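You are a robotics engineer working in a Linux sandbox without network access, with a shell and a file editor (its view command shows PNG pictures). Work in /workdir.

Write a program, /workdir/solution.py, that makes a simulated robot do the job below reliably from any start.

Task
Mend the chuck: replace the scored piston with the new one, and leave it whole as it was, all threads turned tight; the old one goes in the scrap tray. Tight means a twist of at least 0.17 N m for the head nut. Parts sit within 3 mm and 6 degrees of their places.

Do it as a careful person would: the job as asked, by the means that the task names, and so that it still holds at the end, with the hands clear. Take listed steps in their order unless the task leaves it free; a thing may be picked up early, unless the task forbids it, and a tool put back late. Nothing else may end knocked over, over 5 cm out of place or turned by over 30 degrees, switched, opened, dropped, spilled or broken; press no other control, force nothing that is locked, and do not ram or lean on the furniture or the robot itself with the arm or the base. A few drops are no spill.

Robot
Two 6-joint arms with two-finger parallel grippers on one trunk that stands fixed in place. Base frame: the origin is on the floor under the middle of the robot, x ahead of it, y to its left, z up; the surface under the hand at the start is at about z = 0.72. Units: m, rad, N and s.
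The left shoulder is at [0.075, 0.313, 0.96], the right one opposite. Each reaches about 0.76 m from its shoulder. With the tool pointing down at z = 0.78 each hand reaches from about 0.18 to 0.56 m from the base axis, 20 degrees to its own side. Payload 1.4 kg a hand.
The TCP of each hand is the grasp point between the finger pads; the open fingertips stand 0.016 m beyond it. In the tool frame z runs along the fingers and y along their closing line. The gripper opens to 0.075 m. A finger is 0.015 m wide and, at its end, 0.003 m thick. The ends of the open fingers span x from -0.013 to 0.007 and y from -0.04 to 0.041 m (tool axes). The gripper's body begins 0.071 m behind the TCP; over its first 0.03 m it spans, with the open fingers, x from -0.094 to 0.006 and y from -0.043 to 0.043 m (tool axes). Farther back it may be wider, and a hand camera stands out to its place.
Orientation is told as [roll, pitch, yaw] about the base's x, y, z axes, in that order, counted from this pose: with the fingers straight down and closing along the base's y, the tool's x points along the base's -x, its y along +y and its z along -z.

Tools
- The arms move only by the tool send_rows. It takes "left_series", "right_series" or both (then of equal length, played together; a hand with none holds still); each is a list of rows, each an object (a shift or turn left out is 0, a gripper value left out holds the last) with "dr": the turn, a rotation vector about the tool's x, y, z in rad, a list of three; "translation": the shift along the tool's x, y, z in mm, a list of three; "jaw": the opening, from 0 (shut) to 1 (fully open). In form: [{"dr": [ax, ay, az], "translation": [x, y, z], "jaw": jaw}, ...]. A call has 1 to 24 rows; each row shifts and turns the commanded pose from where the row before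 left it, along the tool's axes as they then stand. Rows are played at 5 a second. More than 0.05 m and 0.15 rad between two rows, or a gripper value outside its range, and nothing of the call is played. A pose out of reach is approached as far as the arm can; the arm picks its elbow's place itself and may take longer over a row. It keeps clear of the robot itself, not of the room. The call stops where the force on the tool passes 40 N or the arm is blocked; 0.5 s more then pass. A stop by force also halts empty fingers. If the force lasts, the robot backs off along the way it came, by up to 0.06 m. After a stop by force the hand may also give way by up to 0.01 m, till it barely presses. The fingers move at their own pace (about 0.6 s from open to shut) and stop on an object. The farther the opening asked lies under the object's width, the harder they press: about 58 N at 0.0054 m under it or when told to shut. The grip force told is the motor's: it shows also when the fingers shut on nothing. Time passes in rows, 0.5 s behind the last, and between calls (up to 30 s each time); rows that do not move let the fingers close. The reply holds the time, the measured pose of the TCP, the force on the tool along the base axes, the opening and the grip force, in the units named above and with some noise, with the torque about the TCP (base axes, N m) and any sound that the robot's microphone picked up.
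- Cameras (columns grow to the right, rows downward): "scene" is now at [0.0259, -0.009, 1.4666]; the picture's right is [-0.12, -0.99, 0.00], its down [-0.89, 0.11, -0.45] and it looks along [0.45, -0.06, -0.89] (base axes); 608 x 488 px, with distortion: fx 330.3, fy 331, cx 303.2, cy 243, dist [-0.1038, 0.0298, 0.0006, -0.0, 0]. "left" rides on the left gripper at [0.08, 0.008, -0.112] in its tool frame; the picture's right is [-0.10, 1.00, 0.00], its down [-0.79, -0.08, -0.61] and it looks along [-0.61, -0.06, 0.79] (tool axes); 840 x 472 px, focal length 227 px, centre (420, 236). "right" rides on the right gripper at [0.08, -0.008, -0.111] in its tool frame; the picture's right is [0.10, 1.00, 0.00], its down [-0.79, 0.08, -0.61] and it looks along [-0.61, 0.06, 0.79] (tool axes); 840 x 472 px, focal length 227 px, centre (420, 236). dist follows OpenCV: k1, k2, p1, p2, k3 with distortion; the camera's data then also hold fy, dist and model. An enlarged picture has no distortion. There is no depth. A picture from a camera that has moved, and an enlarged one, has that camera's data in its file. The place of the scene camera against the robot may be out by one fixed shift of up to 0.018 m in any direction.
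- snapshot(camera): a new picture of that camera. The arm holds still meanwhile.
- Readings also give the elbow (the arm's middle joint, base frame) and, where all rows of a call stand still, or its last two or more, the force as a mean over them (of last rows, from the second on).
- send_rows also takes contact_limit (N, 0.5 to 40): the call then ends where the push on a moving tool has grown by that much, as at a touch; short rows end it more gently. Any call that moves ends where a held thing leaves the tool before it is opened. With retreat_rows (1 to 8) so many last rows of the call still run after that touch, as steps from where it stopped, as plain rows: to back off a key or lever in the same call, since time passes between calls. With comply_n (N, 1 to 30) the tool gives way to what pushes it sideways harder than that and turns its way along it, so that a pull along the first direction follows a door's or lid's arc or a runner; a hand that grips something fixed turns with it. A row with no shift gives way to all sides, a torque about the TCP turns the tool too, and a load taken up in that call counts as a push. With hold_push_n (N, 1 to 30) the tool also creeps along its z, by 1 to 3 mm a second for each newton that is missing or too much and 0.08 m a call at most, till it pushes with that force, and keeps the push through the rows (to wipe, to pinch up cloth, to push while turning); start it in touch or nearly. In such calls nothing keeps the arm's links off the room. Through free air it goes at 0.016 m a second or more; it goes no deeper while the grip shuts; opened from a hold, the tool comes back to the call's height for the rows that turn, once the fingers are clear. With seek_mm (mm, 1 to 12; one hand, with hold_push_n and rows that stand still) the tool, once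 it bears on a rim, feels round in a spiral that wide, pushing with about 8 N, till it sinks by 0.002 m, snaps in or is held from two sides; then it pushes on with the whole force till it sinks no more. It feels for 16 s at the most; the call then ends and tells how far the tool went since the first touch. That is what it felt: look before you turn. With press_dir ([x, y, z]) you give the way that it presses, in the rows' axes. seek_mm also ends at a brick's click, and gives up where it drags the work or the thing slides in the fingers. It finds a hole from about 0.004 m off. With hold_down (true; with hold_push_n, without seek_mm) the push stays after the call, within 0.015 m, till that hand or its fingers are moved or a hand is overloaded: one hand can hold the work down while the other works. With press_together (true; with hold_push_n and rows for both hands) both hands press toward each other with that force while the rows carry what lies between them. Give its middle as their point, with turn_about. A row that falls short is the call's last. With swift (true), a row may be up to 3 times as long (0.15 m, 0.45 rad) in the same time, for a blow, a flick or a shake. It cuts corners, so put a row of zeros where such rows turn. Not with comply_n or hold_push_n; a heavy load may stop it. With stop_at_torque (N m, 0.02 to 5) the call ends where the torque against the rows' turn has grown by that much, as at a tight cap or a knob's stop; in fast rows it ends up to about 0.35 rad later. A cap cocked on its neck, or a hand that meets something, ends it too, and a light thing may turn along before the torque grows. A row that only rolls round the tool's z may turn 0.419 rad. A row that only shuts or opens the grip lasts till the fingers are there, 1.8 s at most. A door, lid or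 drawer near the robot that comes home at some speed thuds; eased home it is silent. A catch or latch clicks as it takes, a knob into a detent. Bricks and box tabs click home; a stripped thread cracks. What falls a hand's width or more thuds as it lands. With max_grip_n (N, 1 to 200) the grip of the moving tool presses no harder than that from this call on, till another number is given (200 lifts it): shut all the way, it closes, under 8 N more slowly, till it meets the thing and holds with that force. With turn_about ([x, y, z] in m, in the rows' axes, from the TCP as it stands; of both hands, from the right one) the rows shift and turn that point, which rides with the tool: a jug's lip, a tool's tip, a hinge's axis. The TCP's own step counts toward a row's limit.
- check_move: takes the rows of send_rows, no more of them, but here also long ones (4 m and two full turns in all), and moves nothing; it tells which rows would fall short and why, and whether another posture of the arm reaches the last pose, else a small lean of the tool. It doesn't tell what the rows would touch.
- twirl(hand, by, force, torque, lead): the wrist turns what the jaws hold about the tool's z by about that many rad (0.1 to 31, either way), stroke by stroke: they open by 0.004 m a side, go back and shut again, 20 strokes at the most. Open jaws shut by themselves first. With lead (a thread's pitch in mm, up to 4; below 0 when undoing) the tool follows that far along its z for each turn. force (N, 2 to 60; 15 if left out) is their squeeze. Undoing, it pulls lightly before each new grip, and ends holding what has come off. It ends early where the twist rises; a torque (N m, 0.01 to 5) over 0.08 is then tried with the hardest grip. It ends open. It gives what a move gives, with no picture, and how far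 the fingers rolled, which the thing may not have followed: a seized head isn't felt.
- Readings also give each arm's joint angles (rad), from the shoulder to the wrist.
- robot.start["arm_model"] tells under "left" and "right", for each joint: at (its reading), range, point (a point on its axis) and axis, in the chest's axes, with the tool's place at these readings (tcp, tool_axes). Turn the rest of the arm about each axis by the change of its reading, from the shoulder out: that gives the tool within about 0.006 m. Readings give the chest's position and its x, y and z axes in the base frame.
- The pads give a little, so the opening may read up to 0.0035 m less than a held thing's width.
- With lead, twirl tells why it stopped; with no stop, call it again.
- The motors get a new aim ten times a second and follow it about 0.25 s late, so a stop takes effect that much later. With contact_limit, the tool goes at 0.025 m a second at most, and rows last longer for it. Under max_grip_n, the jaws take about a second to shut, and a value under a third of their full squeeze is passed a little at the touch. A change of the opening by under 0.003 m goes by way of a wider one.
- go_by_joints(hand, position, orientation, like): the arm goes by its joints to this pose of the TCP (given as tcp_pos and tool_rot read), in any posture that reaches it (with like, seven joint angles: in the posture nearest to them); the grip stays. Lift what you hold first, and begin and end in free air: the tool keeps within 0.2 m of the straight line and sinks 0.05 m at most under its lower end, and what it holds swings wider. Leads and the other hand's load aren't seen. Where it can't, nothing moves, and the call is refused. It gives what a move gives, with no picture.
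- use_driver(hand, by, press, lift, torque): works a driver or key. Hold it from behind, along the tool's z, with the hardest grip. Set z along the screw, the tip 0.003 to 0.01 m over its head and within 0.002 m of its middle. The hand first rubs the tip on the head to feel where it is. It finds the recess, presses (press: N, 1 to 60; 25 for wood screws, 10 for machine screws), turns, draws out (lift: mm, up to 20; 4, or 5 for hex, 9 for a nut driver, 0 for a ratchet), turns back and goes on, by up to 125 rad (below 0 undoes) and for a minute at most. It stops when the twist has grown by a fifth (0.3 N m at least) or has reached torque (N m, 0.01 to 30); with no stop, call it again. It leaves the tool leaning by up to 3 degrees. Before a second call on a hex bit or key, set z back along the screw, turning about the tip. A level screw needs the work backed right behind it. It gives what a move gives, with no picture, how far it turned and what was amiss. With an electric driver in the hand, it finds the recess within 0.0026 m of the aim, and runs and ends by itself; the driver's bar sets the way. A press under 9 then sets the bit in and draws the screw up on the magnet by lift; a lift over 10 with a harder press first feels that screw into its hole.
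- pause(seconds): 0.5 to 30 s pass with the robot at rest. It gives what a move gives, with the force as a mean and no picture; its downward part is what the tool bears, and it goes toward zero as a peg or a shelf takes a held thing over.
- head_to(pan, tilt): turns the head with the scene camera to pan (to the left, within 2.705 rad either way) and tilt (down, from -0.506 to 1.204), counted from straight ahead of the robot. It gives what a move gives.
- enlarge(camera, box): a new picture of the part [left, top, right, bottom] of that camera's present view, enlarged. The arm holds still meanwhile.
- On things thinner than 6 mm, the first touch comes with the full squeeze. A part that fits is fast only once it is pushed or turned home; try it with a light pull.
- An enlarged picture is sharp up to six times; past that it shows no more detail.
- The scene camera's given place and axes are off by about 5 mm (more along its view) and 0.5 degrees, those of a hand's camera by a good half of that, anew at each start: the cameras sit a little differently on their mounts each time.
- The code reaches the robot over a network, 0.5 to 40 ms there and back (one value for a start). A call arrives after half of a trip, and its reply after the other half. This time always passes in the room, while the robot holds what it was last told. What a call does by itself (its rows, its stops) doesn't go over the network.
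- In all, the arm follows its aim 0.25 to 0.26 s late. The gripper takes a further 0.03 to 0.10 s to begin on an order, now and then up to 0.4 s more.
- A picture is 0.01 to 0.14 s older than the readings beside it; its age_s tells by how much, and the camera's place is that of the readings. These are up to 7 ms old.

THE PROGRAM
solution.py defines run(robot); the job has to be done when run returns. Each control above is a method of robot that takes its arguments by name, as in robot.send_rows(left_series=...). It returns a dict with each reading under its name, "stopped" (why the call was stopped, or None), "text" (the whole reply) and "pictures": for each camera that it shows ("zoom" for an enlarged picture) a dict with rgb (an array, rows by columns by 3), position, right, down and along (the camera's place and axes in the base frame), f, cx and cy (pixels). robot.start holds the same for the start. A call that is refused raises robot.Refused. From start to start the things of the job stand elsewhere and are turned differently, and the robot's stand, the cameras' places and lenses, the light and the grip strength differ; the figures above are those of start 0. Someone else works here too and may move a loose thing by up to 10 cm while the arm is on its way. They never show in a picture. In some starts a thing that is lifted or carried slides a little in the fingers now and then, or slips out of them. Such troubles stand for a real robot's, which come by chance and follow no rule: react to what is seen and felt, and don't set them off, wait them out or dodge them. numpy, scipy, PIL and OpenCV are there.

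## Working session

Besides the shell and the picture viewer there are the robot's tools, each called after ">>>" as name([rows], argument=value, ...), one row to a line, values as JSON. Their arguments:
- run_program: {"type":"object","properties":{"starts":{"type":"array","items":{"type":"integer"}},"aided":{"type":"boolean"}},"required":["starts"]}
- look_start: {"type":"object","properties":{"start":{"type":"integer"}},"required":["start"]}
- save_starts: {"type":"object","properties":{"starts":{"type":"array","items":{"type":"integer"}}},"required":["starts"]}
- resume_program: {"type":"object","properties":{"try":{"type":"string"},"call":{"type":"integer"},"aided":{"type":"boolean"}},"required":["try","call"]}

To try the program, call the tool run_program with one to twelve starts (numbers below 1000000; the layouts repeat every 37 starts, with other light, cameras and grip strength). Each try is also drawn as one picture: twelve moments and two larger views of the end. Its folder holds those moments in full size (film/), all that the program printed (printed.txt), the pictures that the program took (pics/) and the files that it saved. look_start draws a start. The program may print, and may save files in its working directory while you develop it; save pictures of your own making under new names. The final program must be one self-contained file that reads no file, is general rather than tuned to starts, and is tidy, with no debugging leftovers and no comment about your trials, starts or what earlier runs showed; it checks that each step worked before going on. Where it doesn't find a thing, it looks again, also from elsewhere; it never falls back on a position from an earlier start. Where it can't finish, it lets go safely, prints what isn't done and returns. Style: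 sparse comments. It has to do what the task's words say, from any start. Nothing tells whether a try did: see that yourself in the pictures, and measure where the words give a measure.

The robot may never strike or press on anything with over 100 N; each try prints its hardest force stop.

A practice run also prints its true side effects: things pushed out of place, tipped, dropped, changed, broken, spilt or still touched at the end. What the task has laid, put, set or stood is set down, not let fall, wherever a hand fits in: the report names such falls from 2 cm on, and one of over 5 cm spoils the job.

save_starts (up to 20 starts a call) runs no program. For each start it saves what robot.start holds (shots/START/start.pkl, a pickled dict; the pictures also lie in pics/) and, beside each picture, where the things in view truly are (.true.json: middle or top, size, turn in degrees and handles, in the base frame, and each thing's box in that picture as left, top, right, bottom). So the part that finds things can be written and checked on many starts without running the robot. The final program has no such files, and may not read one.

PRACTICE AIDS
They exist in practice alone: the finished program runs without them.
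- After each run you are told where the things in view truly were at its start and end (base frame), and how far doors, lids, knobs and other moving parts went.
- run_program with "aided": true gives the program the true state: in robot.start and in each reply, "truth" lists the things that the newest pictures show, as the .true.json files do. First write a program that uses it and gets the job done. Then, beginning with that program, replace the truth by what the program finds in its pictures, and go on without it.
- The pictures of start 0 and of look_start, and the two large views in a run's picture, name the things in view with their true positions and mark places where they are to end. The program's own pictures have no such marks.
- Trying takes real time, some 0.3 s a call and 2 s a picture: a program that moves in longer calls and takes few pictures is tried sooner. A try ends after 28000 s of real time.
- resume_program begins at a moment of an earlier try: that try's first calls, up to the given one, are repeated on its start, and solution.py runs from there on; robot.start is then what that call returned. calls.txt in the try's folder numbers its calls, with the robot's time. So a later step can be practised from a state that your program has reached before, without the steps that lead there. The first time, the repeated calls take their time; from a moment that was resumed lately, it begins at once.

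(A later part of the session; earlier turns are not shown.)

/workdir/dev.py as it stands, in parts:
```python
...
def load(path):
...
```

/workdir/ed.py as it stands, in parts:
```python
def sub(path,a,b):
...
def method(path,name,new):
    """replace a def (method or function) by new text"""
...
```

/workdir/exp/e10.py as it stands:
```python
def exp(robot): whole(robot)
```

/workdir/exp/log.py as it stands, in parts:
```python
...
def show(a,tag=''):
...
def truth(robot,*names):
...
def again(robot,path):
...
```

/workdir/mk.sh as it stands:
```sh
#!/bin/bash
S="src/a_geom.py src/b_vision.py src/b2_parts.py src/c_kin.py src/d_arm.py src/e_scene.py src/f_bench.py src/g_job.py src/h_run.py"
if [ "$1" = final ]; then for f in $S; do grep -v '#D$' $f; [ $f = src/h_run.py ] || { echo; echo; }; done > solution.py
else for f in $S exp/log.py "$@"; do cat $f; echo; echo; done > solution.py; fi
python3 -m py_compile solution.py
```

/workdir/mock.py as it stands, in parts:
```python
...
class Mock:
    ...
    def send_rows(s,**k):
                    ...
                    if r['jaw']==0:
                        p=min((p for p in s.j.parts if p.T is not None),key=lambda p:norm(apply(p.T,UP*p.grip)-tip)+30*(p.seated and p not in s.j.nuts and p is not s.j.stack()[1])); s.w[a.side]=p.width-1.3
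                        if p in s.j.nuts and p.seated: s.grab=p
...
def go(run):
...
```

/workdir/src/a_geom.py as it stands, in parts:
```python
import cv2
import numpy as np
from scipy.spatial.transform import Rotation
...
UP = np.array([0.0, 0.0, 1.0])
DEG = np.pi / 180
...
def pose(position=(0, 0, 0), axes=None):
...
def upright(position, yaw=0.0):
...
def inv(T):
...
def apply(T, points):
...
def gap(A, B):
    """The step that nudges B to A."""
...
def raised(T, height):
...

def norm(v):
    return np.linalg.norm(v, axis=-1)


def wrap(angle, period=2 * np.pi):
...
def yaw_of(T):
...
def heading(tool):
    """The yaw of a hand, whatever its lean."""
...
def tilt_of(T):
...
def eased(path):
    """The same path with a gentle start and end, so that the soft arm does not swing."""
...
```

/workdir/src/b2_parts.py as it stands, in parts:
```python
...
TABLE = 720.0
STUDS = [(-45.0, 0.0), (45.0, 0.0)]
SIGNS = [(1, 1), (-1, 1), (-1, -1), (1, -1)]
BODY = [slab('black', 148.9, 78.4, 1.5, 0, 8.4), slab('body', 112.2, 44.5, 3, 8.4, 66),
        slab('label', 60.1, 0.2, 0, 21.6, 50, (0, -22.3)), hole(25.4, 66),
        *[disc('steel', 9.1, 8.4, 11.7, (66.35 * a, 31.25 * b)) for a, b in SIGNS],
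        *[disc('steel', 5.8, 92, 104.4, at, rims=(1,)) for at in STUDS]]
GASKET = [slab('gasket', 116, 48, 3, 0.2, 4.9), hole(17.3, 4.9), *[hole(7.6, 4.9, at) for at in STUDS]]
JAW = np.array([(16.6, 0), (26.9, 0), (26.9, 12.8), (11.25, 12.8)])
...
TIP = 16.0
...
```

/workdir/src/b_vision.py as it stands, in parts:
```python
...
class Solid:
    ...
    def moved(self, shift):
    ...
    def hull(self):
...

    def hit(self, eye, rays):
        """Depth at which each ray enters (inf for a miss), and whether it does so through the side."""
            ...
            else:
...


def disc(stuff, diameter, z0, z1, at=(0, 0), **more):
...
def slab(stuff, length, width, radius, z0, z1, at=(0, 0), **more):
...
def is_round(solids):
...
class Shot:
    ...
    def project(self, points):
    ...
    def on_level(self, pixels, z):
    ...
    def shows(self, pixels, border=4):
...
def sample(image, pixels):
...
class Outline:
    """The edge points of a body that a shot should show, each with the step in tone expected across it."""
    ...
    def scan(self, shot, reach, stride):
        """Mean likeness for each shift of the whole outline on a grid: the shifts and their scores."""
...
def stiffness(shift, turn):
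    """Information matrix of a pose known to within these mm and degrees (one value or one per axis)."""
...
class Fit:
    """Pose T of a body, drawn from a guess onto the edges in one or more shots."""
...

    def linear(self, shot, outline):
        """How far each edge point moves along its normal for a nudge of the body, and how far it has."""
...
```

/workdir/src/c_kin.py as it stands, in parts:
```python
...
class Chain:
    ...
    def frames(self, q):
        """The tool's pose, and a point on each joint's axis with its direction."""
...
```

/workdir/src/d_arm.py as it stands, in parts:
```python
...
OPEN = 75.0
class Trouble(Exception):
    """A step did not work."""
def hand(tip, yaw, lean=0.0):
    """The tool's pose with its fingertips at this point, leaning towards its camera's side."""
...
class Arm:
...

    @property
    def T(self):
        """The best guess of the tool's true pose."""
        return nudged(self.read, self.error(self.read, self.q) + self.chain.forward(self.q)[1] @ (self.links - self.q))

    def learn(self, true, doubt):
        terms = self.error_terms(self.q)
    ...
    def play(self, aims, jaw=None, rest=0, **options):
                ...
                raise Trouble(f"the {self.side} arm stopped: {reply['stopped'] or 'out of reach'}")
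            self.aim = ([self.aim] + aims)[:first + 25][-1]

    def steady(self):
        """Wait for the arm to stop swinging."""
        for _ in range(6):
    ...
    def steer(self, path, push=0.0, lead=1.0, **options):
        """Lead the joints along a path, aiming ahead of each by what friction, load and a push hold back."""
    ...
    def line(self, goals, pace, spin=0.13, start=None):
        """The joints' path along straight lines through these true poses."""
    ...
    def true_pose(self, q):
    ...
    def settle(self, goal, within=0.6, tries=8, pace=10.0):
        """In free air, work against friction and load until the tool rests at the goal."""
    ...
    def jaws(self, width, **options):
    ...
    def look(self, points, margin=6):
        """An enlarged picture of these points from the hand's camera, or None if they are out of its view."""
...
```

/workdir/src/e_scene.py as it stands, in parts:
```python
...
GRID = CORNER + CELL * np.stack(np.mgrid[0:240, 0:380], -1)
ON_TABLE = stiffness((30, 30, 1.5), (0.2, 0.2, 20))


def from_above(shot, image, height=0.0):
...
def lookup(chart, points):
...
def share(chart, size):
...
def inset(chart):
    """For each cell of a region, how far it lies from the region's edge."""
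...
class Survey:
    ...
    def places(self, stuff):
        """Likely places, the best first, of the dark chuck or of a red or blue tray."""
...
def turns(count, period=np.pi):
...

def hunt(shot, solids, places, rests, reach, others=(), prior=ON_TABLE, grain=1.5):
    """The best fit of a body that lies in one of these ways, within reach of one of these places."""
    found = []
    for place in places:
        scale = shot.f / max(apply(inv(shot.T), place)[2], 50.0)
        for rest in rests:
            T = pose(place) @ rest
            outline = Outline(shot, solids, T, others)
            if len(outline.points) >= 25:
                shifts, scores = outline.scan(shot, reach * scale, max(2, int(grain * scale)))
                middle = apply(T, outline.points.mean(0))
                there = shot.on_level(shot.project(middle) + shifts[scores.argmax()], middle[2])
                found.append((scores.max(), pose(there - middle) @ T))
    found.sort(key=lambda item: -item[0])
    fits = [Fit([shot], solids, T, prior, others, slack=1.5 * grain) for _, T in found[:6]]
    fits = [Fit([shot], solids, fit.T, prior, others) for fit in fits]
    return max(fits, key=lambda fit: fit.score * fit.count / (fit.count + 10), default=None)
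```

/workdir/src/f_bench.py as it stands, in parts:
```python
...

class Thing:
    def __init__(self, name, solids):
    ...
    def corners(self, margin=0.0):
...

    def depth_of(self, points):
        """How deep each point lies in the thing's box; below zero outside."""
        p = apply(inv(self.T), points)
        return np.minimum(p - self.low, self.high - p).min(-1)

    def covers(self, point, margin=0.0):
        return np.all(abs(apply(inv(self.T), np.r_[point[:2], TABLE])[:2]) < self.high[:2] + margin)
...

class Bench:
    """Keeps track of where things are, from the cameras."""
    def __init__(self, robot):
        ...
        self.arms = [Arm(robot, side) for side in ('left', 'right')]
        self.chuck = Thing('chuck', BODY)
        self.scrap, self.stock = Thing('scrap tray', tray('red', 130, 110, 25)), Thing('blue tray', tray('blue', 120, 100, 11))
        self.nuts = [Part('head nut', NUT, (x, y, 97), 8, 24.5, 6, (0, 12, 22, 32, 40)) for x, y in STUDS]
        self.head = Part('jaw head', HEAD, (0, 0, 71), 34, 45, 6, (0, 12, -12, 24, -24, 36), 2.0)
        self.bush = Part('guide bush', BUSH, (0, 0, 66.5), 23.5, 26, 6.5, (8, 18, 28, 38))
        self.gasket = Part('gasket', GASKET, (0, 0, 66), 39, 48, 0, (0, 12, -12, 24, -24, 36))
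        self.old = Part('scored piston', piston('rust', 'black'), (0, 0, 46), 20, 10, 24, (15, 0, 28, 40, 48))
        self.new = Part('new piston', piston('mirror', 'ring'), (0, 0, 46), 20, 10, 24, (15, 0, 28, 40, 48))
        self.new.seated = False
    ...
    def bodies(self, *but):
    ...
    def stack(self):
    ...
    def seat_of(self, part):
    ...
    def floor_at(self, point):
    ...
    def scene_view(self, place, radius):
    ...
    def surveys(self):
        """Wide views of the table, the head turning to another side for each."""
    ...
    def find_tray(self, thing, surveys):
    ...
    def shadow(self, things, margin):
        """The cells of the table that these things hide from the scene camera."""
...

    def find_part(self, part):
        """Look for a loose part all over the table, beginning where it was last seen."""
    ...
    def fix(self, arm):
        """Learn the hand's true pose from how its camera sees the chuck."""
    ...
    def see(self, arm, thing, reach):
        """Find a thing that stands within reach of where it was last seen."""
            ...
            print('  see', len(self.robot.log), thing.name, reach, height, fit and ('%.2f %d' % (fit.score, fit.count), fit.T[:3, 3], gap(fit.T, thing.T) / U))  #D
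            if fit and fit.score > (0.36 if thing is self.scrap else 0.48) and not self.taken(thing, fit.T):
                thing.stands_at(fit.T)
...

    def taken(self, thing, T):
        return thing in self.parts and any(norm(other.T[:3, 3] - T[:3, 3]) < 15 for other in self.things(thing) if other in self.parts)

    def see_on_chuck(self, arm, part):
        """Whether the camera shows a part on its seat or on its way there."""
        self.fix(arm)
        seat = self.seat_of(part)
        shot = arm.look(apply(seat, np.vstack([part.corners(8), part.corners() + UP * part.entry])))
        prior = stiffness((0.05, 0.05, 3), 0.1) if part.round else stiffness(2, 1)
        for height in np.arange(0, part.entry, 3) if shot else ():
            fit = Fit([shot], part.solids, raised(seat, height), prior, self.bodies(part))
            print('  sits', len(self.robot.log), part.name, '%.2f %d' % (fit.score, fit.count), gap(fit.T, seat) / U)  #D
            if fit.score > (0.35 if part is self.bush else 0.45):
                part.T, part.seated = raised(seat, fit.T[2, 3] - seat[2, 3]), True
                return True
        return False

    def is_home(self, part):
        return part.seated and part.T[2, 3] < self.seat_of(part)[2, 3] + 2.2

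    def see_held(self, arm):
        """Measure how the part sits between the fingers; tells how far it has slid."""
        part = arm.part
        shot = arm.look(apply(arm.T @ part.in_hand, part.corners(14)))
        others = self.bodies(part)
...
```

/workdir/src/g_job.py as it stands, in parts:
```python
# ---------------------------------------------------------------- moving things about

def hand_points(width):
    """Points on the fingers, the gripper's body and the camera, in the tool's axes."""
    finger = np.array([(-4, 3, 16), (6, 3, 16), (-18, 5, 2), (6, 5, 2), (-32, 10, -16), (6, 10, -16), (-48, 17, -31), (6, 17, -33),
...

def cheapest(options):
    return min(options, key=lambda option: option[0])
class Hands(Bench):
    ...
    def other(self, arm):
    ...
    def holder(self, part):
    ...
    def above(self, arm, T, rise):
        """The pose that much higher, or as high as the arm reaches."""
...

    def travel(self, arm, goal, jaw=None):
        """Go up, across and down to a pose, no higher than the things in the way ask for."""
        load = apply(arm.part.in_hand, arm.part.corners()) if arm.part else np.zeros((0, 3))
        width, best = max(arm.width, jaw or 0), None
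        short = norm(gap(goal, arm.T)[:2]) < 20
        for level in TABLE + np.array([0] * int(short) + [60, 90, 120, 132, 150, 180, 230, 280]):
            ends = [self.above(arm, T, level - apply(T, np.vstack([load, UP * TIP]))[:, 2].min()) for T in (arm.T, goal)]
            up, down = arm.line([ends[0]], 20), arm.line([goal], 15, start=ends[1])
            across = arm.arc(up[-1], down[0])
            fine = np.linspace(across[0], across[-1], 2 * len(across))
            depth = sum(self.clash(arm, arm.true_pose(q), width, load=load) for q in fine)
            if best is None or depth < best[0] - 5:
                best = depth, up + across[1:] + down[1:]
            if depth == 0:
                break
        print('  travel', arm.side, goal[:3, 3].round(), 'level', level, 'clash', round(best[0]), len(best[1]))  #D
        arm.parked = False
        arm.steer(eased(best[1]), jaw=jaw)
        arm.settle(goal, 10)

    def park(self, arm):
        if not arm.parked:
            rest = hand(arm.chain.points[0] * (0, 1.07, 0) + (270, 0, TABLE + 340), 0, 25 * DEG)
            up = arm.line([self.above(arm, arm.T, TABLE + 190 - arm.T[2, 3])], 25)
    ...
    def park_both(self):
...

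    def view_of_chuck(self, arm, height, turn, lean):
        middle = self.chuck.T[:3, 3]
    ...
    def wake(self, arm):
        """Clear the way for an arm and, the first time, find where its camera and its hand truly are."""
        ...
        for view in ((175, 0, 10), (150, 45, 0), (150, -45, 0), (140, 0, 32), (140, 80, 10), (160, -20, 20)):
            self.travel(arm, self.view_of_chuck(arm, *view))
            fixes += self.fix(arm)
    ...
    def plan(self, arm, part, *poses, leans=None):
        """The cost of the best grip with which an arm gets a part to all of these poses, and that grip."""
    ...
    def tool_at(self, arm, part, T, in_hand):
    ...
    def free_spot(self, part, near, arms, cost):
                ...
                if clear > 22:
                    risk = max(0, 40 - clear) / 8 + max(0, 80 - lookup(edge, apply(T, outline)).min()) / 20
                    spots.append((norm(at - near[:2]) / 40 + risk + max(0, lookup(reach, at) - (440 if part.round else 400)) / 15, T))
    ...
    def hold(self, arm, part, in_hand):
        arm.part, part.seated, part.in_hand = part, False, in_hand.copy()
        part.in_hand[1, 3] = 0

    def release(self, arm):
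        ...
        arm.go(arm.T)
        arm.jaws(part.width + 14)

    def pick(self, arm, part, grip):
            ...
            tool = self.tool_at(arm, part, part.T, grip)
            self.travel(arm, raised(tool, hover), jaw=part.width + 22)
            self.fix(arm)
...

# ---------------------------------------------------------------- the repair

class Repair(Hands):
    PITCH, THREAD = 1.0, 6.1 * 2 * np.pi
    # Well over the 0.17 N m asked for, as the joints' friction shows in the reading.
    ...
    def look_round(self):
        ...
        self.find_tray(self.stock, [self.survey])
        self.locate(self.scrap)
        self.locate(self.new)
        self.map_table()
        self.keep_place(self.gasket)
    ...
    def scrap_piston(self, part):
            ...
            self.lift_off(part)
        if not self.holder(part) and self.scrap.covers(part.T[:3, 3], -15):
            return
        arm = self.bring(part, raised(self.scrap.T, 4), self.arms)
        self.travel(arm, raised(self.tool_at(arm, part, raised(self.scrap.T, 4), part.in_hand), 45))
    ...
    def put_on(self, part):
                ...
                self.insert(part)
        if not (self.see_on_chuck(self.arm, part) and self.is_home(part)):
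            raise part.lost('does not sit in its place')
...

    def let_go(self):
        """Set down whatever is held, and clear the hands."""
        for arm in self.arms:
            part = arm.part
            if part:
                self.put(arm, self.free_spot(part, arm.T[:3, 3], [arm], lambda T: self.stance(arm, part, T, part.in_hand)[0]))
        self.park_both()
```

View /tmp/a.png

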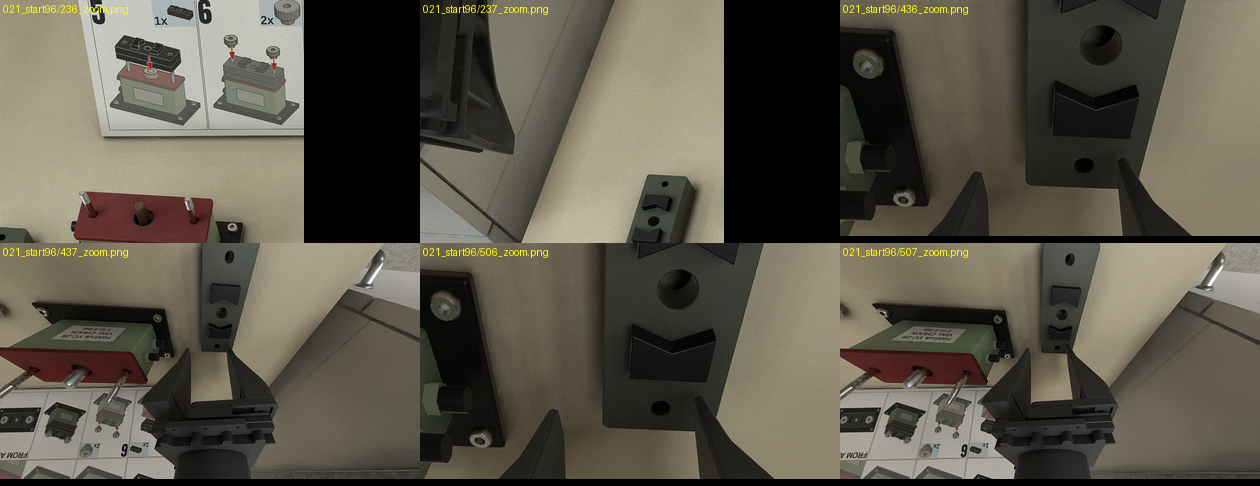

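View /tmp/m.png

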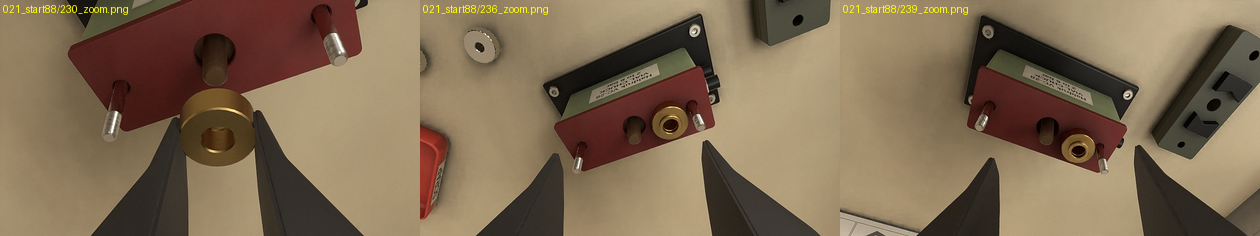

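```bash
cd /workdir && cp -r src src_v21 && python3 - <<'E'
exec(open('ed.py').read())
# geometry
sub('a_geom.py','''def norm(v):''','''def backed(tool, distance):
    """The tool drawn off what it holds, as nearly upwards as its fingers allow."""
    return pose(tool[:3, 3] + level_about(tool[:3, 1])[:, 2] * distance, tool[:3, :3])


def level_about(y):
    """Axes with this y, and z as nearly up as it can be."""
    x = np.cross(y, UP) / norm(np.cross(y, UP))
    return np.c_[x, y, np.cross(x, y)]


def norm(v):''')
sub('b_vision.py','''    def hit(self, eye, rays):''','''    def depth_of(self, points):
        flat, z = points[:, :2], points[:, 2]
        across = self.radius - norm(flat - self.corners[0]) if self.round else (self.offsets - flat @ self.facets.T).min(1)
        return np.min([across, z - self.z[0], self.z[1] - z], 0)

    def hit(self, eye, rays):''')
sub('b_vision.py','''    def linear(self, shot, outline):''','''    @property
    def merit(self):
        """The score, less where little of the body shows."""
        return self.score * self.count / (self.count + 10)

    def linear(self, shot, outline):''')
sub('b2_parts.py','''GASKET = [''','''# The studs' shanks and the air fittings show no dependable edges, but a hand has to keep clear of them.
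FITTINGS = [slab('black', 24, 36, 1, 8.4, 58, (-67, 0)), *[disc('steel', 6, 66, 104, at) for at in STUDS]]
GASKET = [''')
method('e_scene.py','hunt','''
def hunt(shot, solids, places, rests, reach, others=(), prior=ON_TABLE, grain=1.5):
    """The best fit of a body that lies in one of these ways, within reach of one of these places."""
    found = []
    for place in places:
        scale = shot.f / max(apply(inv(shot.T), place)[2], 50.0)
        for rest in rests:
            T = pose(place) @ rest
            outline = Outline(shot, solids, T, others)
            if len(outline.points) >= 25:
                shifts, scores = outline.scan(shot, reach * scale, max(2, int(grain * scale)))
                middle = apply(T, outline.points.mean(0))
                there = shot.on_level(shot.project(middle) + shifts[scores.argmax()], middle[2])
                found.append((scores.max(), pose(there - middle) @ T))
    found.sort(key=lambda item: -item[0])
    fits = [Fit([shot], solids, T, prior, others, slack=1.5 * grain) for _, T in found[:6]]
    fits = [Fit([shot], solids, fit.T, prior, others) for fit in fits]
    return max(fits, key=lambda fit: fit.merit, default=None)
''')
E
python3 - <<'E'
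import pickle,numpy as np
s=pickle.load(open('/workdir/runs/021_start88/start.pkl','rb')); print(np.degrees(s['arm_model']['left']['range']).round())
L=pickle.load(open('/workdir/runs/020_start6/log.pkl','rb')); print([t for t in L[200][3]['truth'] if 'nut' in t['name'] or 'head' in t['name']][:2])
E
```

```text
[[-148.  173.]
 [ -88.  118.]
 [   0.    0.]
 [   2.  175.]
 [ -88.   88.]
 [   2.  178.]
 [-118.  118.]]
[{'name': 'head gasket', 'centre': [0.485, 0.228, 0.789], 'size': [0.116, 0.048, 0.005], 'yaw': -90.0, 'tilt': 0, 'foot_top_z': [0.786, 0.791]}, {'name': 'jaw head', 'centre': [0.432, 0.373, 0.737], 'size': [0.112, 0.044, 0.034], 'yaw': 0.0, 'tilt': 0, 'foot_top_z': [0.72, 0.754]}]
```

```bash
cd /workdir && python3 - <<'E'
exec(open('ed.py').read())
s=open('src/f_bench.py').read(); a=s.index('class Thing:'); b=s.index('class Bench:')
s=s[:a]+'''def hand_shape():
    """Points on the shut fingers, the gripper's body and the camera in the tool's axes, and how each moves with the opening."""
    heights, ends, thickness = np.transpose([(-50, -93, 25), (-46, -93, 23), (-41, -68, 20), (-31, -48, 16), (-16, -32, 9), (2, -18, 5), (16, -4, 2.5)])
    finger = [(x, y, z) for z in np.linspace(16, -47, 10) for y in (0, np.interp(z, heights, thickness))
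              for x in np.linspace(np.interp(z, heights, ends), 6, 2 - int(np.interp(z, heights, ends) / 10))]
    body = [(x, y, -71) for x in np.linspace(-94, 6, 9) for y in (6, 19, 32, 45)]
    body += [(x, y, z) for x, z in ((60, -92), (80, -98), (100, -105), (108, -130)) for y in (6, 18, 30)]
    body += [(x, 40, z) for x in (-85, -44, -3) for z in (-100, -135, -170, -215)]
    half, moves = np.vstack([finger, body]), np.repeat([(0, 0.5, 0), (0, 0, 0)], [len(finger), len(body)], 0)
    return np.vstack([half, half * (1, -1, 1)]), np.vstack([moves, -moves])


HAND, SPREAD = hand_shape()
BERTH = np.clip(0.15 * (TIP - HAND[:, 2]) - 1, -1, 7)


def scrapes(tool, width, things=()):
    """How far a hand would come too near to the table or to the very shape of one of these things."""
    points = apply(tool, HAND + SPREAD * width)
    depths = [thing.bite(points) for thing in things if thing.depth_of(points).max() > -7]
    return max(0.0, (np.max([TABLE - points[:, 2], *depths], 0) + BERTH).max())


def cheapest(options):
    return min(options, key=lambda option: option[0])


class Thing:
    def __init__(self, name, solids, unseen=()):
        self.name, self.solids, self.bulk, self.round = name, solids, [*solids, *unseen], is_round(solids)
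        self.hull = np.vstack([solid.hull() for solid in solids])
        self.low, self.high = self.hull.min(0) * (1, 1, 0), self.hull.max(0)
        self.middle = (self.low + self.high) / 2
        self.T, self.yaw, self.last = None, 0.0, np.zeros(3)
        self.seated = self.astray = False

    def forget(self):
        self.last, self.T, self.seated, self.astray = apply(self.T, self.middle), None, False, True

    def lost(self, how):
        self.forget()
        return Trouble(f'the {self.name} {how}')

    def corners(self, margin=0.0):
        return np.array(np.meshgrid(*zip(self.low - margin, self.high + margin))).reshape(3, -1).T

    def depth_of(self, points):
        """How deep each point lies in the thing's box; below zero outside."""
        p = apply(inv(self.T), points)
        return np.minimum(p - self.low, self.high - p).min(-1)

    def bite(self, points):
        """The same for its very shape."""
        p = apply(inv(self.T), points)
        return np.max([solid.depth_of(p) for solid in self.bulk], 0)

    def covers(self, point, margin=0.0):
        return np.all(abs(apply(inv(self.T), np.r_[point[:2], TABLE])[:2]) < self.high[:2] + margin)

    def stands_at(self, T):
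        """Of the two ways round in which an oblong thing may stand, take the one nearer to how it last stood."""
        self.yaw += wrap(yaw_of(T) - self.yaw, np.pi)
        self.T = upright(T[:3, 3], self.yaw)


class Part(Thing):
    """A part of the chuck. It starts to engage at entry above its seat. The fingertips go down to grip, the pads bear at waist."""
    # Roll and pitch, in degrees, at which a part may be let go on its way back to standing, and how much is left to do then.
    ROUND_LAYS = [(0, 0, 0), (0, 10, 1), (0, 20, 3), (0, 90, 12), (0, 98, 13), (0, 106, 15), (0, 180, 24), (0, 150, 26)]
    FLAT_LAYS = [(0, 0, 0), (0, 15, 2), (20, 0, 3), (42, 0, 5), (90, 0, 12), (110, 0, 15), (180, 0, 24), (145, 0, 26)]

    def __init__(self, name, solids, seat, entry, width, grip, waist, leans, weight=0.4):
        super().__init__(name, solids)
        self.seat, self.entry, self.grip, self.waist, self.weight = np.array(seat, float), entry, grip, waist, weight
        self.width = self.span = width
        self.leans, self.seated, self.in_hand = np.radians(leans), True, None
        self.fitted = [solid.moved(self.seat) for solid in solids]
        self.lays = [(cost, self.lying(sign * roll, sign * pitch))
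                     for roll, pitch, cost in (self.ROUND_LAYS if self.round else self.FLAT_LAYS) for sign in (1, -1)]

    def fills(self, arm):
        return abs(arm.width + 1.3 - self.span) < 3

    def lying(self, roll, pitch, yaw=0):
        """Its pose on a floor at the origin, turned by these degrees."""
        axes = Rotation.from_euler('xyz', (roll, pitch, yaw), degrees=True).as_matrix()
        return pose((*-(axes @ self.middle)[:2], -(self.hull @ axes[2]).min()), axes)

    def rests(self, propped=False):
        """The ways in which it may lie after a fall: by itself, or propped on something."""
        if self.round:
            tipped = [self.lying(0, pitch, yaw) for pitch in ((25, 70, 115, 150) if propped else (52, 90)) for yaw in range(0, 360, 20)]
            return [self.lying(0, 0), self.lying(0, 180), *tipped]
        tilts = [(0, 0), (90, 0), (-90, 0), (180, 0)] if self.waist > 5 else [(0, 0)]
        if propped:
            tilts = [sign * np.array(tilt) for tilt in ((20, 0), (42, 0), (66, 0), (0, 12), (0, 28), (0, 45), (0, 62)) for sign in (1, -1)]
        return [self.lying(*tilt, yaw) for tilt in tilts for yaw in range(0, 180, 10)]

    def best_lay(self, in_hand, span):
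        """The pose nearest to standing in which this grip can set it down, and its cost."""
        return next(((cost, lay) for cost, lay in self.lays if scrapes(raised(lay, TABLE) @ inv(in_hand), span + 8) < 1), (np.inf, None))

    def holds(self, T):
        """Ways to take hold of it as it lies, the best first: a cost, its pose in the tool's axes and its width there."""
        if self.round:
            level = np.arctan2(T[2, 1], T[2, 0])
            pinches = [((0, 0), (-np.sin(a), np.cos(a), 0), self.width) for a in level + np.radians(range(0, 180, 20))]
        else:
            x, y = self.high[:2] - 4
            pinches = [((along, 0), (0, 1, 0), self.width) for along in (0, 20, -20, 42, -42)]
            pinches += [(at, (0, 0, 1), 2 * self.waist) for at in ((0, y), (0, -y), (x, 0), (-x, 0), *np.multiply(SIGNS, (42, y)))]
        holds = []
        for (at, across, span), sign, lean, depth in product(pinches, (1, -1), (0, 12, -12, 25, -24, 37, -30, 47, -35), (7, 4, 2.3)):
            closing = sign * T[:3, :3] @ across
            if abs(closing[2]) < 0.7:
                tool = pose(apply(T, (*at, self.waist)), level_about(closing)) @ hand(-UP * depth, 0, lean * DEG)
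                points = apply(inv(T) @ tool, HAND + SPREAD * (span + 2))
                if all(solid.depth_of(points).max() < 0 for solid in self.solids):
                    cost = abs(lean) / 25 + 5 / depth + norm(at) / 25 + 5 * abs(closing[2])
                    holds.append((cost + self.best_lay(inv(tool) @ T, span)[0], inv(tool) @ T, span))
        holds.sort(key=lambda hold: hold[0])
        return [(cost - holds[0][0], in_hand, span) for cost, in_hand, span in holds]


'''+s[b:]
open('src/f_bench.py','w').write(s)
sub('a_geom.py','import cv2\n','from itertools import product\n\nimport cv2\n')
F='f_bench.py'
sub(F,"Thing('chuck', BODY)","Thing('chuck', BODY, FITTINGS)")
sub(F,"8, 24.5, 6, (","8, 24.5, 6, 13, (")
sub(F,"34, 45, 6, (","34, 45, 6, 13, (")
sub(F,"26, 6.5, (","26, 6.5, 10, (")
sub(F,"39, 48, 0, (","39, 48, 0, 2.5, (")
sub(F,"'black'), (0, 0, 46), 20, 10, 24, (","'black'), (0, 0, 46), 20, 10, 24, 31, (")
sub(F,"'ring'), (0, 0, 46), 20, 10, 24, (","'ring'), (0, 0, 46), 20, 10, 24, 31, (")
method(F,'find_part','''
    def find_part(self, part, rests):
        """Look for a loose part all over the table, beginning where it was last seen; tells the best match."""
        best = NO_MATCH
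        for survey in self.surveys():
            known = [thing for thing in self.things(part) if thing not in (self.scrap, self.stock)]
            odd = ~survey.bare & (inset(survey.top) > 8) & ~self.shadow(known, -8) & (inset(~survey.bare) < 90)
            odd &= (share(survey.bare, 100) > 0.4) | self.shadow(self.things(part), 40)
            odd &= np.min([norm(GRID - arm.chain.points[0][:2]) for arm in self.arms], 0) < 680
            places = [self.floor_at(at) for at in GRID[::8, ::8][share(odd, 36)[::8, ::8] > 0.04]]
            places.sort(key=lambda place: norm(place - part.last))
            while places and best.merit < 0.62:
                middle = np.mean([p for p in places if norm(p - places[0]) < 160], 0)
                near = [abs(p - middle).max() < 100 or p is places[0] for p in places]
                best = better(best, self.match(self.scene_view(middle, 130), part, [p for p, n in zip(places, near) if n], rests, 26))
                places = [p for p, n in zip(places, near) if not n]
            if best.merit > 0.5:
                break
        return best

    def match(self, shot, part, places, rests, reach, prior=ON_TABLE):
        fit = hunt(shot, part.solids, places, rests, reach, self.bodies(part), prior, grain=max(1.5, reach / 17))
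        print('  match', len(self.robot.log), part.name, len(places), len(rests), fit and '%.2f %d %s tilt %.0f %s' % (fit.merit, fit.count, apply(fit.T, part.middle), tilt_of(fit.T) / DEG, self.taken(part, fit.T)), 'cpu %.0f' % time.process_time())  #D
        return fit if fit and not self.taken(part, fit.T) else NO_MATCH
''')
method(F,'taken','''
    def taken(self, thing, T):
        """Whether something else is known to be where a small part seems to be."""
        middle = apply(T, [thing.middle])
        return thing.round and any(other.bite(middle)[0] > -4 for other in self.things(thing))

    def places_in(self, shot, middle, step):
        """Places round a point, on the table and on top of the chuck, at which a shot shows more than a plain surface."""
        steps = np.arange(-(115 // step), 115 // step + 1) * step
        places = [self.floor_at(middle[:2] + shift) for shift in product(steps, steps)]
        places += list(apply(self.chuck.T, list(product((-36, 0, 36), (0,), (69, 100)))))
        patch = np.dstack([*np.mgrid[-20:21:4, -20:21:4], np.full((11, 11), 8)])
        pixels = [shot.project(place + patch) for place in places]
        tones = [sample(shot.tone, at)[shot.shows(at)] for at in pixels]
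        return [p for p, seen in zip(places, tones) if len(seen) > 30 and seen.std(0).max() > 0.09 and lookup(self.blocked, p) < 25]

    def loosened(self, shot, part, fit):
        """The same match, or one that is free to tilt and rise if that suits the shot clearly better."""
        loose = fit
        for slack in (3, 3, 1.5) if fit.merit else ():
            loose = Fit([shot], part.solids, loose.T, stiffness(8, 8), self.bodies(part), slack=slack)
        fit.merit and print('  loose %.2f %d %s tilt %.0f' % (loose.merit, loose.count, apply(loose.T, part.middle), tilt_of(loose.T) / DEG))  #D
        return loose if loose.merit > fit.merit + 0.06 and not self.taken(part, loose.T) else fit
''')
sub(F,"if fit and fit.score > (0.36 if thing is self.scrap else 0.48) and","if fit and fit.merit > (0.34 if thing is self.scrap else 0.44) and")
open('src/e_scene.py','a').write('''

def better(*fits):
    return max(fits, key=lambda fit: fit.merit)
''')
sub('e_scene.py',"(0.2, 0.2, 20))\n","(0.2, 0.2, 20))\nNO_MATCH = SimpleNamespace(merit=0.0, T=None)\n")
sub('a_geom.py','import product\n','import product\nfrom types import SimpleNamespace\n')
sub('d_arm.py','''            self.aim = ([self.aim] + aims)[:first + 25][-1]
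''','''            self.aim = ([self.aim] + aims)[:first + 25][-1]
            if self.part and not self.part.fills(self):
                raise Trouble(f'the {self.part.name} has slipped')
''')
method('d_arm.py','arc','''
    def arc(self, a, b, pace=30.0):
        """The joints' shortest path from one posture to another."""
        step = gap(self.chain.frames(b)[0], self.chain.frames(a)[0])
        n = int(max(norm(step[:3]) / pace, norm(step[3:]) / 0.12, abs(b - a).max() / 0.14)) + 1
        return list(np.linspace(a, b, n + 1))
''')
G='g_job.py'
method(G,'hand_points',''); method(G,'cheapest','')
s=open('src/'+G).read().replace('\n\n\n\n','\n\n\n').replace('things about\n\n\n','things about\n\n'); open('src/'+G,'w').write(s)
method(G,'clash','''
    def clash(self, points, things):
        """How far these points would reach into the margin round a thing, the robot's stand or unknown ground."""
        depths = [thing.depth_of(points).max() + 8 for thing in things]
        depths.append((self.STAND - points[:, ::2]).min(1).max())
        depths.append(np.minimum(lookup(self.blocked, points), TABLE + 280 - points[:, 2]).max())
        return max(0.0, *depths)
''')
method(G,'travel','''
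    def travel(self, arm, goal, jaw=None):
        """Go up, across and down to a pose, no higher than the things in the way ask for."""
        load = apply(arm.part.in_hand, arm.part.hull[::3]) if arm.part else np.zeros((0, 3))
        shape = np.vstack([HAND + SPREAD * max(arm.width, jaw or 0), load])
        things, pace, best = self.things(arm.part), 13 if arm.part else 30, None
        short = norm(gap(goal, arm.T)[:2]) < 20
        for level in TABLE + np.array([0] * int(short) + [60, 90, 120, 132, 150, 180, 230, 280]):
            ends = [self.above(arm, T, level - apply(T, shape)[:, 2].min()) for T in (arm.T, goal)]
            up, down = arm.line([ends[0]], 20), arm.line([goal], 15, start=ends[1])
            across = arm.arc(up[-1], down[0], pace)
            swept = [apply(arm.true_pose(q), shape) for q in np.linspace(across[0], across[-1], len(across) * pace // 13)]
            depth = sum(max(self.clash(points, things), TABLE + 14 - points[:, 2].min()) for points in swept)
            if best is None or depth < best[0] - 5:
                best = depth, up + across[1:] + down[1:]
            if best[0] < 5:
                break
        print('  travel', arm.side, goal[:3, 3].round(), 'level', level, 'clash', round(best[0]), len(best[1]))  #D
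        arm.parked = False
        mishap(self, arm, eased(best[1]))  #D
        arm.steer(eased(best[1]), jaw=jaw)
        arm.settle(goal, 10)
''')
method(G,'view_of_chuck','''
    def view_of(self, arm, place, height, turn, lean):
        bearing = arm.bearing(place)
        for back in range(20, 400, 20):
            tip = np.r_[place[:2] - back * np.array([np.cos(bearing), np.sin(bearing)]), TABLE + height]
            tip[0] = max(tip[0], self.STAND[0] + 80)
            view = hand(tip, bearing + turn * DEG * min(1, 60 / back), (lean + min(back / 10, 20)) * DEG)
            if arm.room(view) > 6 * DEG:
                return view
        raise Trouble(f'the {arm.side} hand gets no view of its work')
''')
sub(G,"self.view_of_chuck(arm, *view)","self.view_of(arm, self.chuck.T[:3, 3], *view)")
method(G,'stance','''
    def strain(self, arm, tool, rise):
        """A cost for how near the joints come to their ends at a pose and that much above it."""
        room = arm.room(raised(tool, rise), tool) / DEG
        return max(0, 8 - room) ** 2 / 6 if room > 1 else np.inf

    def stance(self, arm, part, T, in_hand):
        """What it costs to hold a part at this pose, and for a round part that stands the turn of that pose which costs least."""
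        on_chuck = self.chuck.covers(T[:3, 3])
        top = max(apply(t.T, t.corners())[:, 2].max() for t in self.stack() if t is not part)
        rise = top + 10 - T[2, 3] if on_chuck else 45
        things = self.things(part, *(self.stack() if on_chuck else ()))
        beside = [thing for thing in things if not thing.covers(T[:3, 3])]
        bearing, best = arm.bearing(T[:3, 3]), (np.inf, None)
        yaws = sorted(range(-100, 101, 20), key=abs) if part.round and tilt_of(T) < 3 * DEG else []
        for turned in [upright(T[:3, 3], bearing + yaw * DEG) for yaw in yaws] or [T]:
            tool = turned @ inv(in_hand)
            cost = abs(wrap(heading(tool) - bearing))
            if cost < best[0]:
                cost += self.clash(apply(tool, HAND + SPREAD * (part.span + 16)), beside) / 2
            if cost < best[0]:
                cost += self.strain(arm, tool, rise) if scrapes(tool, part.span + 16, things) < 5 else np.inf
            if cost < best[0]:
                best = cost, turned
        return best
''')
sub(G,"max(0, 80 - lookup(edge, apply(T, outline)).min()) / 20","max(0, (130 if part.round else 80) - lookup(edge, apply(T, outline)).min()) / 20")
sub(G,'''        part.in_hand[1, 3] = 0
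''','''        part.in_hand[1, 3] -= apply(in_hand, UP * part.waist)[1]
        if part.round:
            part.in_hand = part.in_hand @ upright((0, 0, 0), np.arctan2(-in_hand[1, 0], in_hand[1, 1]))
''')
sub(G,"        arm.jaws(part.width + 14)\n","        arm.jaws(part.span + 14)\n")
sub(G,"jaw=part.width + 22)","jaw=part.width + 20)")
method(G,'put','''
    def set_down(self, arm, T):
        """Lower the held part until the table or a tray bears it, and let go."""
        part = arm.part
        self.travel(arm, raised(self.tool_at(arm, part, T, part.in_hand), 20))
        self.see_held(arm)
        self.fix(arm)
        tool = (upright(T[:3, 3], yaw_of(part.T)) if part.round and tilt_of(T) < 3 * DEG else T) @ inv(part.in_hand)
        arm.settle(raised(tool, 10), 2, tries=2)
        for depth in range(5, 26, 5):
            arm.go(raised(tool, -depth), pace=3)
            show(arm, 'put %.1f' % (arm.T[2, 3] - tool[2, 3]))  #D
            if arm.T[2, 3] > tool[2, 3] - depth + 3:
                break
        if arm.T[2, 3] > tool[2, 3] + 10:
            self.bare &= norm(GRID - T[:2, 3]) > 20
            raise Trouble(f'something is in the way of the {part.name}')
        self.release(arm)
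        arm.go(backed(arm.T, part.high[2] - part.grip + 18), pace=8)

    def put(self, arm, T):
        part = arm.part
        self.set_down(arm, T)
        part.stands_at(upright(self.floor_at(part.T[:3, 3]), part.yaw))
        if not self.see(arm, part, 15):
            raise part.lost('does not stand where it was put')
''')
method(G,'locate','')
sub(G,'''
# ---------------------------------------------------------------- the repair

class Repair(Hands):''','''

# ---------------------------------------------------------------- parts gone astray

class Rescue(Hands):
    """Finds a part that has fallen or been moved, and stands it where it can be picked as usual."""

    def search(self, part):
        """Look from close by where the part was last seen and round the chuck, then all over the table."""
        arm = min(self.arms, key=lambda arm: norm(arm.chain.points[0] - part.last) + 200 * arm.parked)
        step, views, best = 32 if part.round else 56, [], NO_MATCH
        chuck = self.chuck.T[:3, 3]
        for arm, middle, turn in ((arm, part.last, 0), (arm, part.last, 60), (self.arm, chuck, -80), (self.arm, chuck, 80)):
            self.wake(arm)
            self.travel(arm, self.view_of(arm, middle, 140, turn, 0), jaw=OPEN)
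            self.fix(arm)
            if self.chuck.covers(part.last, 60) and self.see_on_chuck(arm, part):
                return
            shot = arm.look([(*middle[:2] + 140 * np.array(sign), TABLE + 10) for sign in SIGNS])
            if shot:
                views.append((shot, self.places_in(shot, middle, step)))
                best = better(best, self.loosened(shot, part, self.match(shot, part, views[-1][1], part.rests(), 0.8 * step)))
            if best.merit > 0.58:
                break
        if best.merit < 0.5:
            self.park_both()
            best = better(best, self.find_part(part, part.rests()))
        for shot, places in views:
            if best.merit < 0.5:
                fit = self.match(shot, part, places, part.rests(propped=True), 0.8 * step, stiffness(15, 8))
                best = better(best, self.loosened(shot, part, fit))
        if best.merit < 0.42:
            raise Trouble(f'the {part.name} is not in sight')
        part.T = best.T

    def best_hold(self, part, T, holds, arms):
        """The cost of the best of these holds on a part at this pose, with the arm, the grip and its width."""
        things, best = self.things(part), (np.inf, None, None, None)
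        rise = TABLE + 125 - T[2, 3] if self.chuck.covers(T[:3, 3], 40) else 45
        for base, in_hand, span in holds:
            if base >= best[0]:
                break
            tool = T @ inv(in_hand)
            scrape = max(scrapes(backed(tool, away), span + 13, things) for away in (0, 15))
            for arm in arms if scrape < 4 else ():
                cost = base + 1.5 * scrape + (3 if arm.parked else norm(gap(tool, arm.T)[3:]) / 2)
                cost += self.clash(apply(tool, HAND + SPREAD * span), ()) / 4
                if cost < best[0]:
                    best = cheapest([best, (cost + self.strain(arm, tool, rise), arm, in_hand, span)])
        return best

    def check_lying(self, arm, part):
        """Measure anew how a part lies, unless something hides it from this hand."""
        shot = arm.look(apply(part.T, part.corners(24)))
        if shot and len(Outline(shot, part.solids, part.T, self.bodies(part)).points) > 45:
            fit = self.match(shot, part, [part.T[:3, 3]], [pose(axes=part.T[:3, :3])], 16, stiffness((30, 30, 1.5), (1, 1, 20)))
            fit = self.loosened(shot, part, fit)
            if fit.merit < 0.4:
                raise part.lost('does not lie as it seemed to')
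            part.T = fit.T

    def grab(self, part):
        """Take up a part however it lies."""
        for attempt in range(5):
            cost, arm, in_hand, span = self.best_hold(part, part.T, part.holds(part.T), self.arms)
            if not arm:
                raise part.lost('lies where no hand gets hold of it')
            tool = part.T @ inv(in_hand)
            print('GRAB', part.name, 'cost %.1f' % cost, arm.side, span, 'z axis', tool[:3, 2], 'y axis', tool[:3, 1], 'lay', part.best_lay(in_hand, span)[0])  #D
            hover = backed(tool, 35)
            if scrapes(hover, span + 35, self.things(part)):
                hover = self.above(arm, hover, TABLE + 135 - hover[2, 3])
            if attempt and norm(gap(hover, arm.T)[:2]) < 15 and norm(gap(hover, arm.T)[3:]) < 0.4:
                break
            self.wake(arm)
            self.travel(arm, hover, jaw=span + 13)
            self.fix(arm)
            self.check_lying(arm, part)
        else:
            raise part.lost('does not lie still')
        arm.jaws(span + 13)
        for goal, within in ((hover, 1.5), (backed(tool, 35), 2), (backed(tool, 14), 1)):
            arm.settle(goal, within)
        arm.settle(tool, 1.5, tries=3, pace=4)
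        part.span = span
        self.clamp(arm, part)
        self.hold(arm, part, inv(arm.T) @ part.T)
        rise = TABLE + 115 - apply(part.T, part.hull)[:, 2].min() if self.clash(apply(part.T, part.hull), [self.chuck]) else 0
        arm.go(self.above(arm, arm.T, max(rise, 20)), pace=5)
        self.see_held(arm)

    def lay_down(self, arm):
        """Set the held part on a free place, as nearly standing as the grip allows and so that it can be taken again."""
        part = arm.part
        lay = part.best_lay(part.in_hand, part.span)[1]
        if lay is None:
            raise Trouble(f'the {part.name} cannot be set down from this grip')
        holds = part.holds(lay)

        def best_turn(spot):
            return cheapest(self.stance(arm, part, spot @ turn @ lay, part.in_hand) for turn in turns(12, 2 * np.pi))

        def cost(spot):
            now, T = best_turn(spot)
            return now if T is None else now + self.best_hold(part, T, holds, [arm])[0]

        print('LAY', part.name, part.best_lay(part.in_hand, part.span)[0], 'cpu %.0f' % time.process_time())  #D
        self.set_down(arm, best_turn(self.free_spot(part, arm.T[:3, 3], [arm], cost))[1])
        part.forget()

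    def is_handy(self, part):
        """Whether a loose part stands where a hand can pick it as usual."""
        place = part.T[:3, 3]
        if tilt_of(part.T) > 3 * DEG or abs(place[2] - self.floor_at(place)[2]) > 6 or self.chuck.covers(place, part.high[1] + 8):
            return False
        part.stands_at(upright(self.floor_at(place), yaw_of(part.T)))
        part.span = part.width
        return any(self.plan(arm, part, part.T)[0] < 20 for arm in self.arms)

    def locate(self, part):
        """See to it that a part is on the chuck, in the usual grip, or stands handy."""
        for _ in range(6):
            if part.astray and self.holder(part):
                self.lay_down(self.holder(part))
            if part.T is None:
                self.search(part)
                print('FOUND', len(self.robot.log), part.name, apply(part.T, part.middle), tilt_of(part.T) / DEG); truth(self.robot, part.name.split()[-1])  #D
            part.astray = not (part.seated or self.holder(part) or self.is_handy(part))
            if not part.astray:
                part.span = part.width
                return
            self.grab(part)
        raise Trouble(f'the {part.name} does not come to stand')

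    def locate_scrap(self):
        if self.scrap.T is None:
            self.park_both()
            if not self.find_tray(self.scrap, self.surveys()):
                raise Trouble('the scrap tray is not in sight')


# ---------------------------------------------------------------- the repair

class Repair(Rescue):''')
sub(G,'''        self.locate(self.scrap)
        self.locate(self.new)
''','''        self.locate_scrap()
        found = self.find_part(self.new, turns(1))
        if found.merit < 0.47:
            raise Trouble('the new piston is not in sight')
        self.new.T = upright(self.floor_at(found.T[:3, 3]))
''')
sub(G,'''        self.locate(self.scrap)
        self.locate(part)
''','''        self.locate_scrap()
        self.locate(part)
''')
sub(G,'''        if not self.holder(part) and self.scrap.covers(part.T[:3, 3], -15):
            return
''','')
method(G,'let_go','''
    def let_go(self):
        """Leave what is held on the chuck if it is engaged there, else on the table, and clear the hands."""
        for arm in self.arms:
            if arm.part and norm(gap(arm.part.T, self.seat_of(arm.part))[:3]) < arm.part.entry - 2:
                self.release(arm)
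            elif arm.part:
                self.lay_down(arm)
        self.park_both()
''')
sub(F,'''        self.fix(arm)
        seat = self.seat_of(part)''','''        seat = self.seat_of(part)''')
sub(G,'''        if not (self.see_on_chuck(self.arm, part)''','''        self.fix(self.arm)
        if not (self.see_on_chuck(self.arm, part)''')
s=open('src/'+G).read().replace('\n\n\n\n','\n\n\n'); open('src/'+G,'w').write(s)
E
echo "def mishap(j,arm,path): pass" >> exp/log.py
sed -i 's/s.w\[a.side\]=p.width-1.3/s.w[a.side]=p.span-1.3/' mock.py
./mk.sh exp/e10.py;  for s in 11 23 3 8; do echo $s; done | xargs -P2 -I{} sh -c 'python3 mock.py 017_start{} > /tmp/mock{}.txt 2>&1'; grep -E "Trouble|BLOCKED|Error|DONE|GRAB|unsettled|MOCK|clash [0-9]{2}|STEP 12" /tmp/mock{11,23,3,8}.txt | cut -c1-160; grep -h spot /tmp/mock{11,23,3,8}.txt | tr -s ' ' | tr '\n' ';'
```

```text
/tmp/mock11.txt:  travel right [ 484. -119.  911.] level 1000.0 clash 185 28
/tmp/mock11.txt:  travel right [ 473. -142.  865.] level 1000.0 clash 140 32
/tmp/mock11.txt:STEP 12 clear the hands 751.2000000000181 30.252504088
/tmp/mock11.txt:DONE 017_start11 755.700000000019
/tmp/mock23.txt:STEP 12 clear the hands 867.5000000000342 30.300029561
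/tmp/mock23.txt:DONE 017_start23 872.0000000000351
/tmp/mock3.txt:Trouble: the left hand does not reach its goal.
/tmp/mock3.txt:STEP 12 clear the hands 625.6000000000025 18.821902183
/tmp/mock3.txt:DONE 017_start3 629.3000000000033
/tmp/mock8.txt:STEP 12 clear the hands 878.1000000000391 29.171885459
/tmp/mock8.txt:DONE 017_start8 882.40000000004
 spot gasket [137.42 -11.28 0. ] 3.4; spot jaw head [ 68.97 -124.08 0. ] 5.0; spot head nut [103.99 90.71 0. ] 6.1; spot head nut [204.96 -79.51 0. ] 8.0; spot jaw head [ 68.97 -124.08 0. ] 5.0; spot guide bush [171.98 113. 0. ] 9.1; spot gasket [137.42 -11.28 0. ] 5.1; spot gasket [ -69.35 -105.12 0. ] 3.6; spot jaw head [-197.24 -88.24 0. ] 6.0; spot head nut [-132.91 -40.68 0. ] 4.6; spot head nut [ 42.65 -105.89 0. ] 6.1; spot jaw head [-197.24 -88.24 0. ] 6.9; spot guide bush [-132.47 23.32 0. ] 8.3; spot gasket [ -69.46 -121.12 0. ] 4.7; spot scored piston [ 106.43 -138.33 0. ] 8.0; spot gasket [-91.5 -99.5 0. ] 4.3; spot jaw head [ 68.5 -100.22 0. ] 4.3; spot head nut [-123.14 -19.36 0. ] 3.7; spot head nut [116.78 -36.43 0. ] 4.8; spot head nut [116.78 -36.43 0. ] 4.8; spot jaw head [ 68.42 -116.22 0. ] 4.9; spot guide bush [164.71 -52.65 0. ] 6.7; spot gasket [-91.5 -99.5 0. ] 4.3; spot gasket [ -25.39 -111.04 0. ] 3.6; spot jaw head [-153.46 -79.29 0. ] 4.7; spot head nut [ 86.57 -94.83 0. ] 7.4; spot head nut [-137.67 32.74 0. ] 8.9; spot jaw head [-153.46 -79.29 0. ] 4.7; spot guide bush [-217.46 -79.41 0. ] 9.2; spot gasket [ -25.39 -111.04 0. ] 3.6; spot scored piston [ 134.67 -142.74 0. ] 7.7; spot new piston [ 134.67 -142.74 0. ] 7.7;
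```

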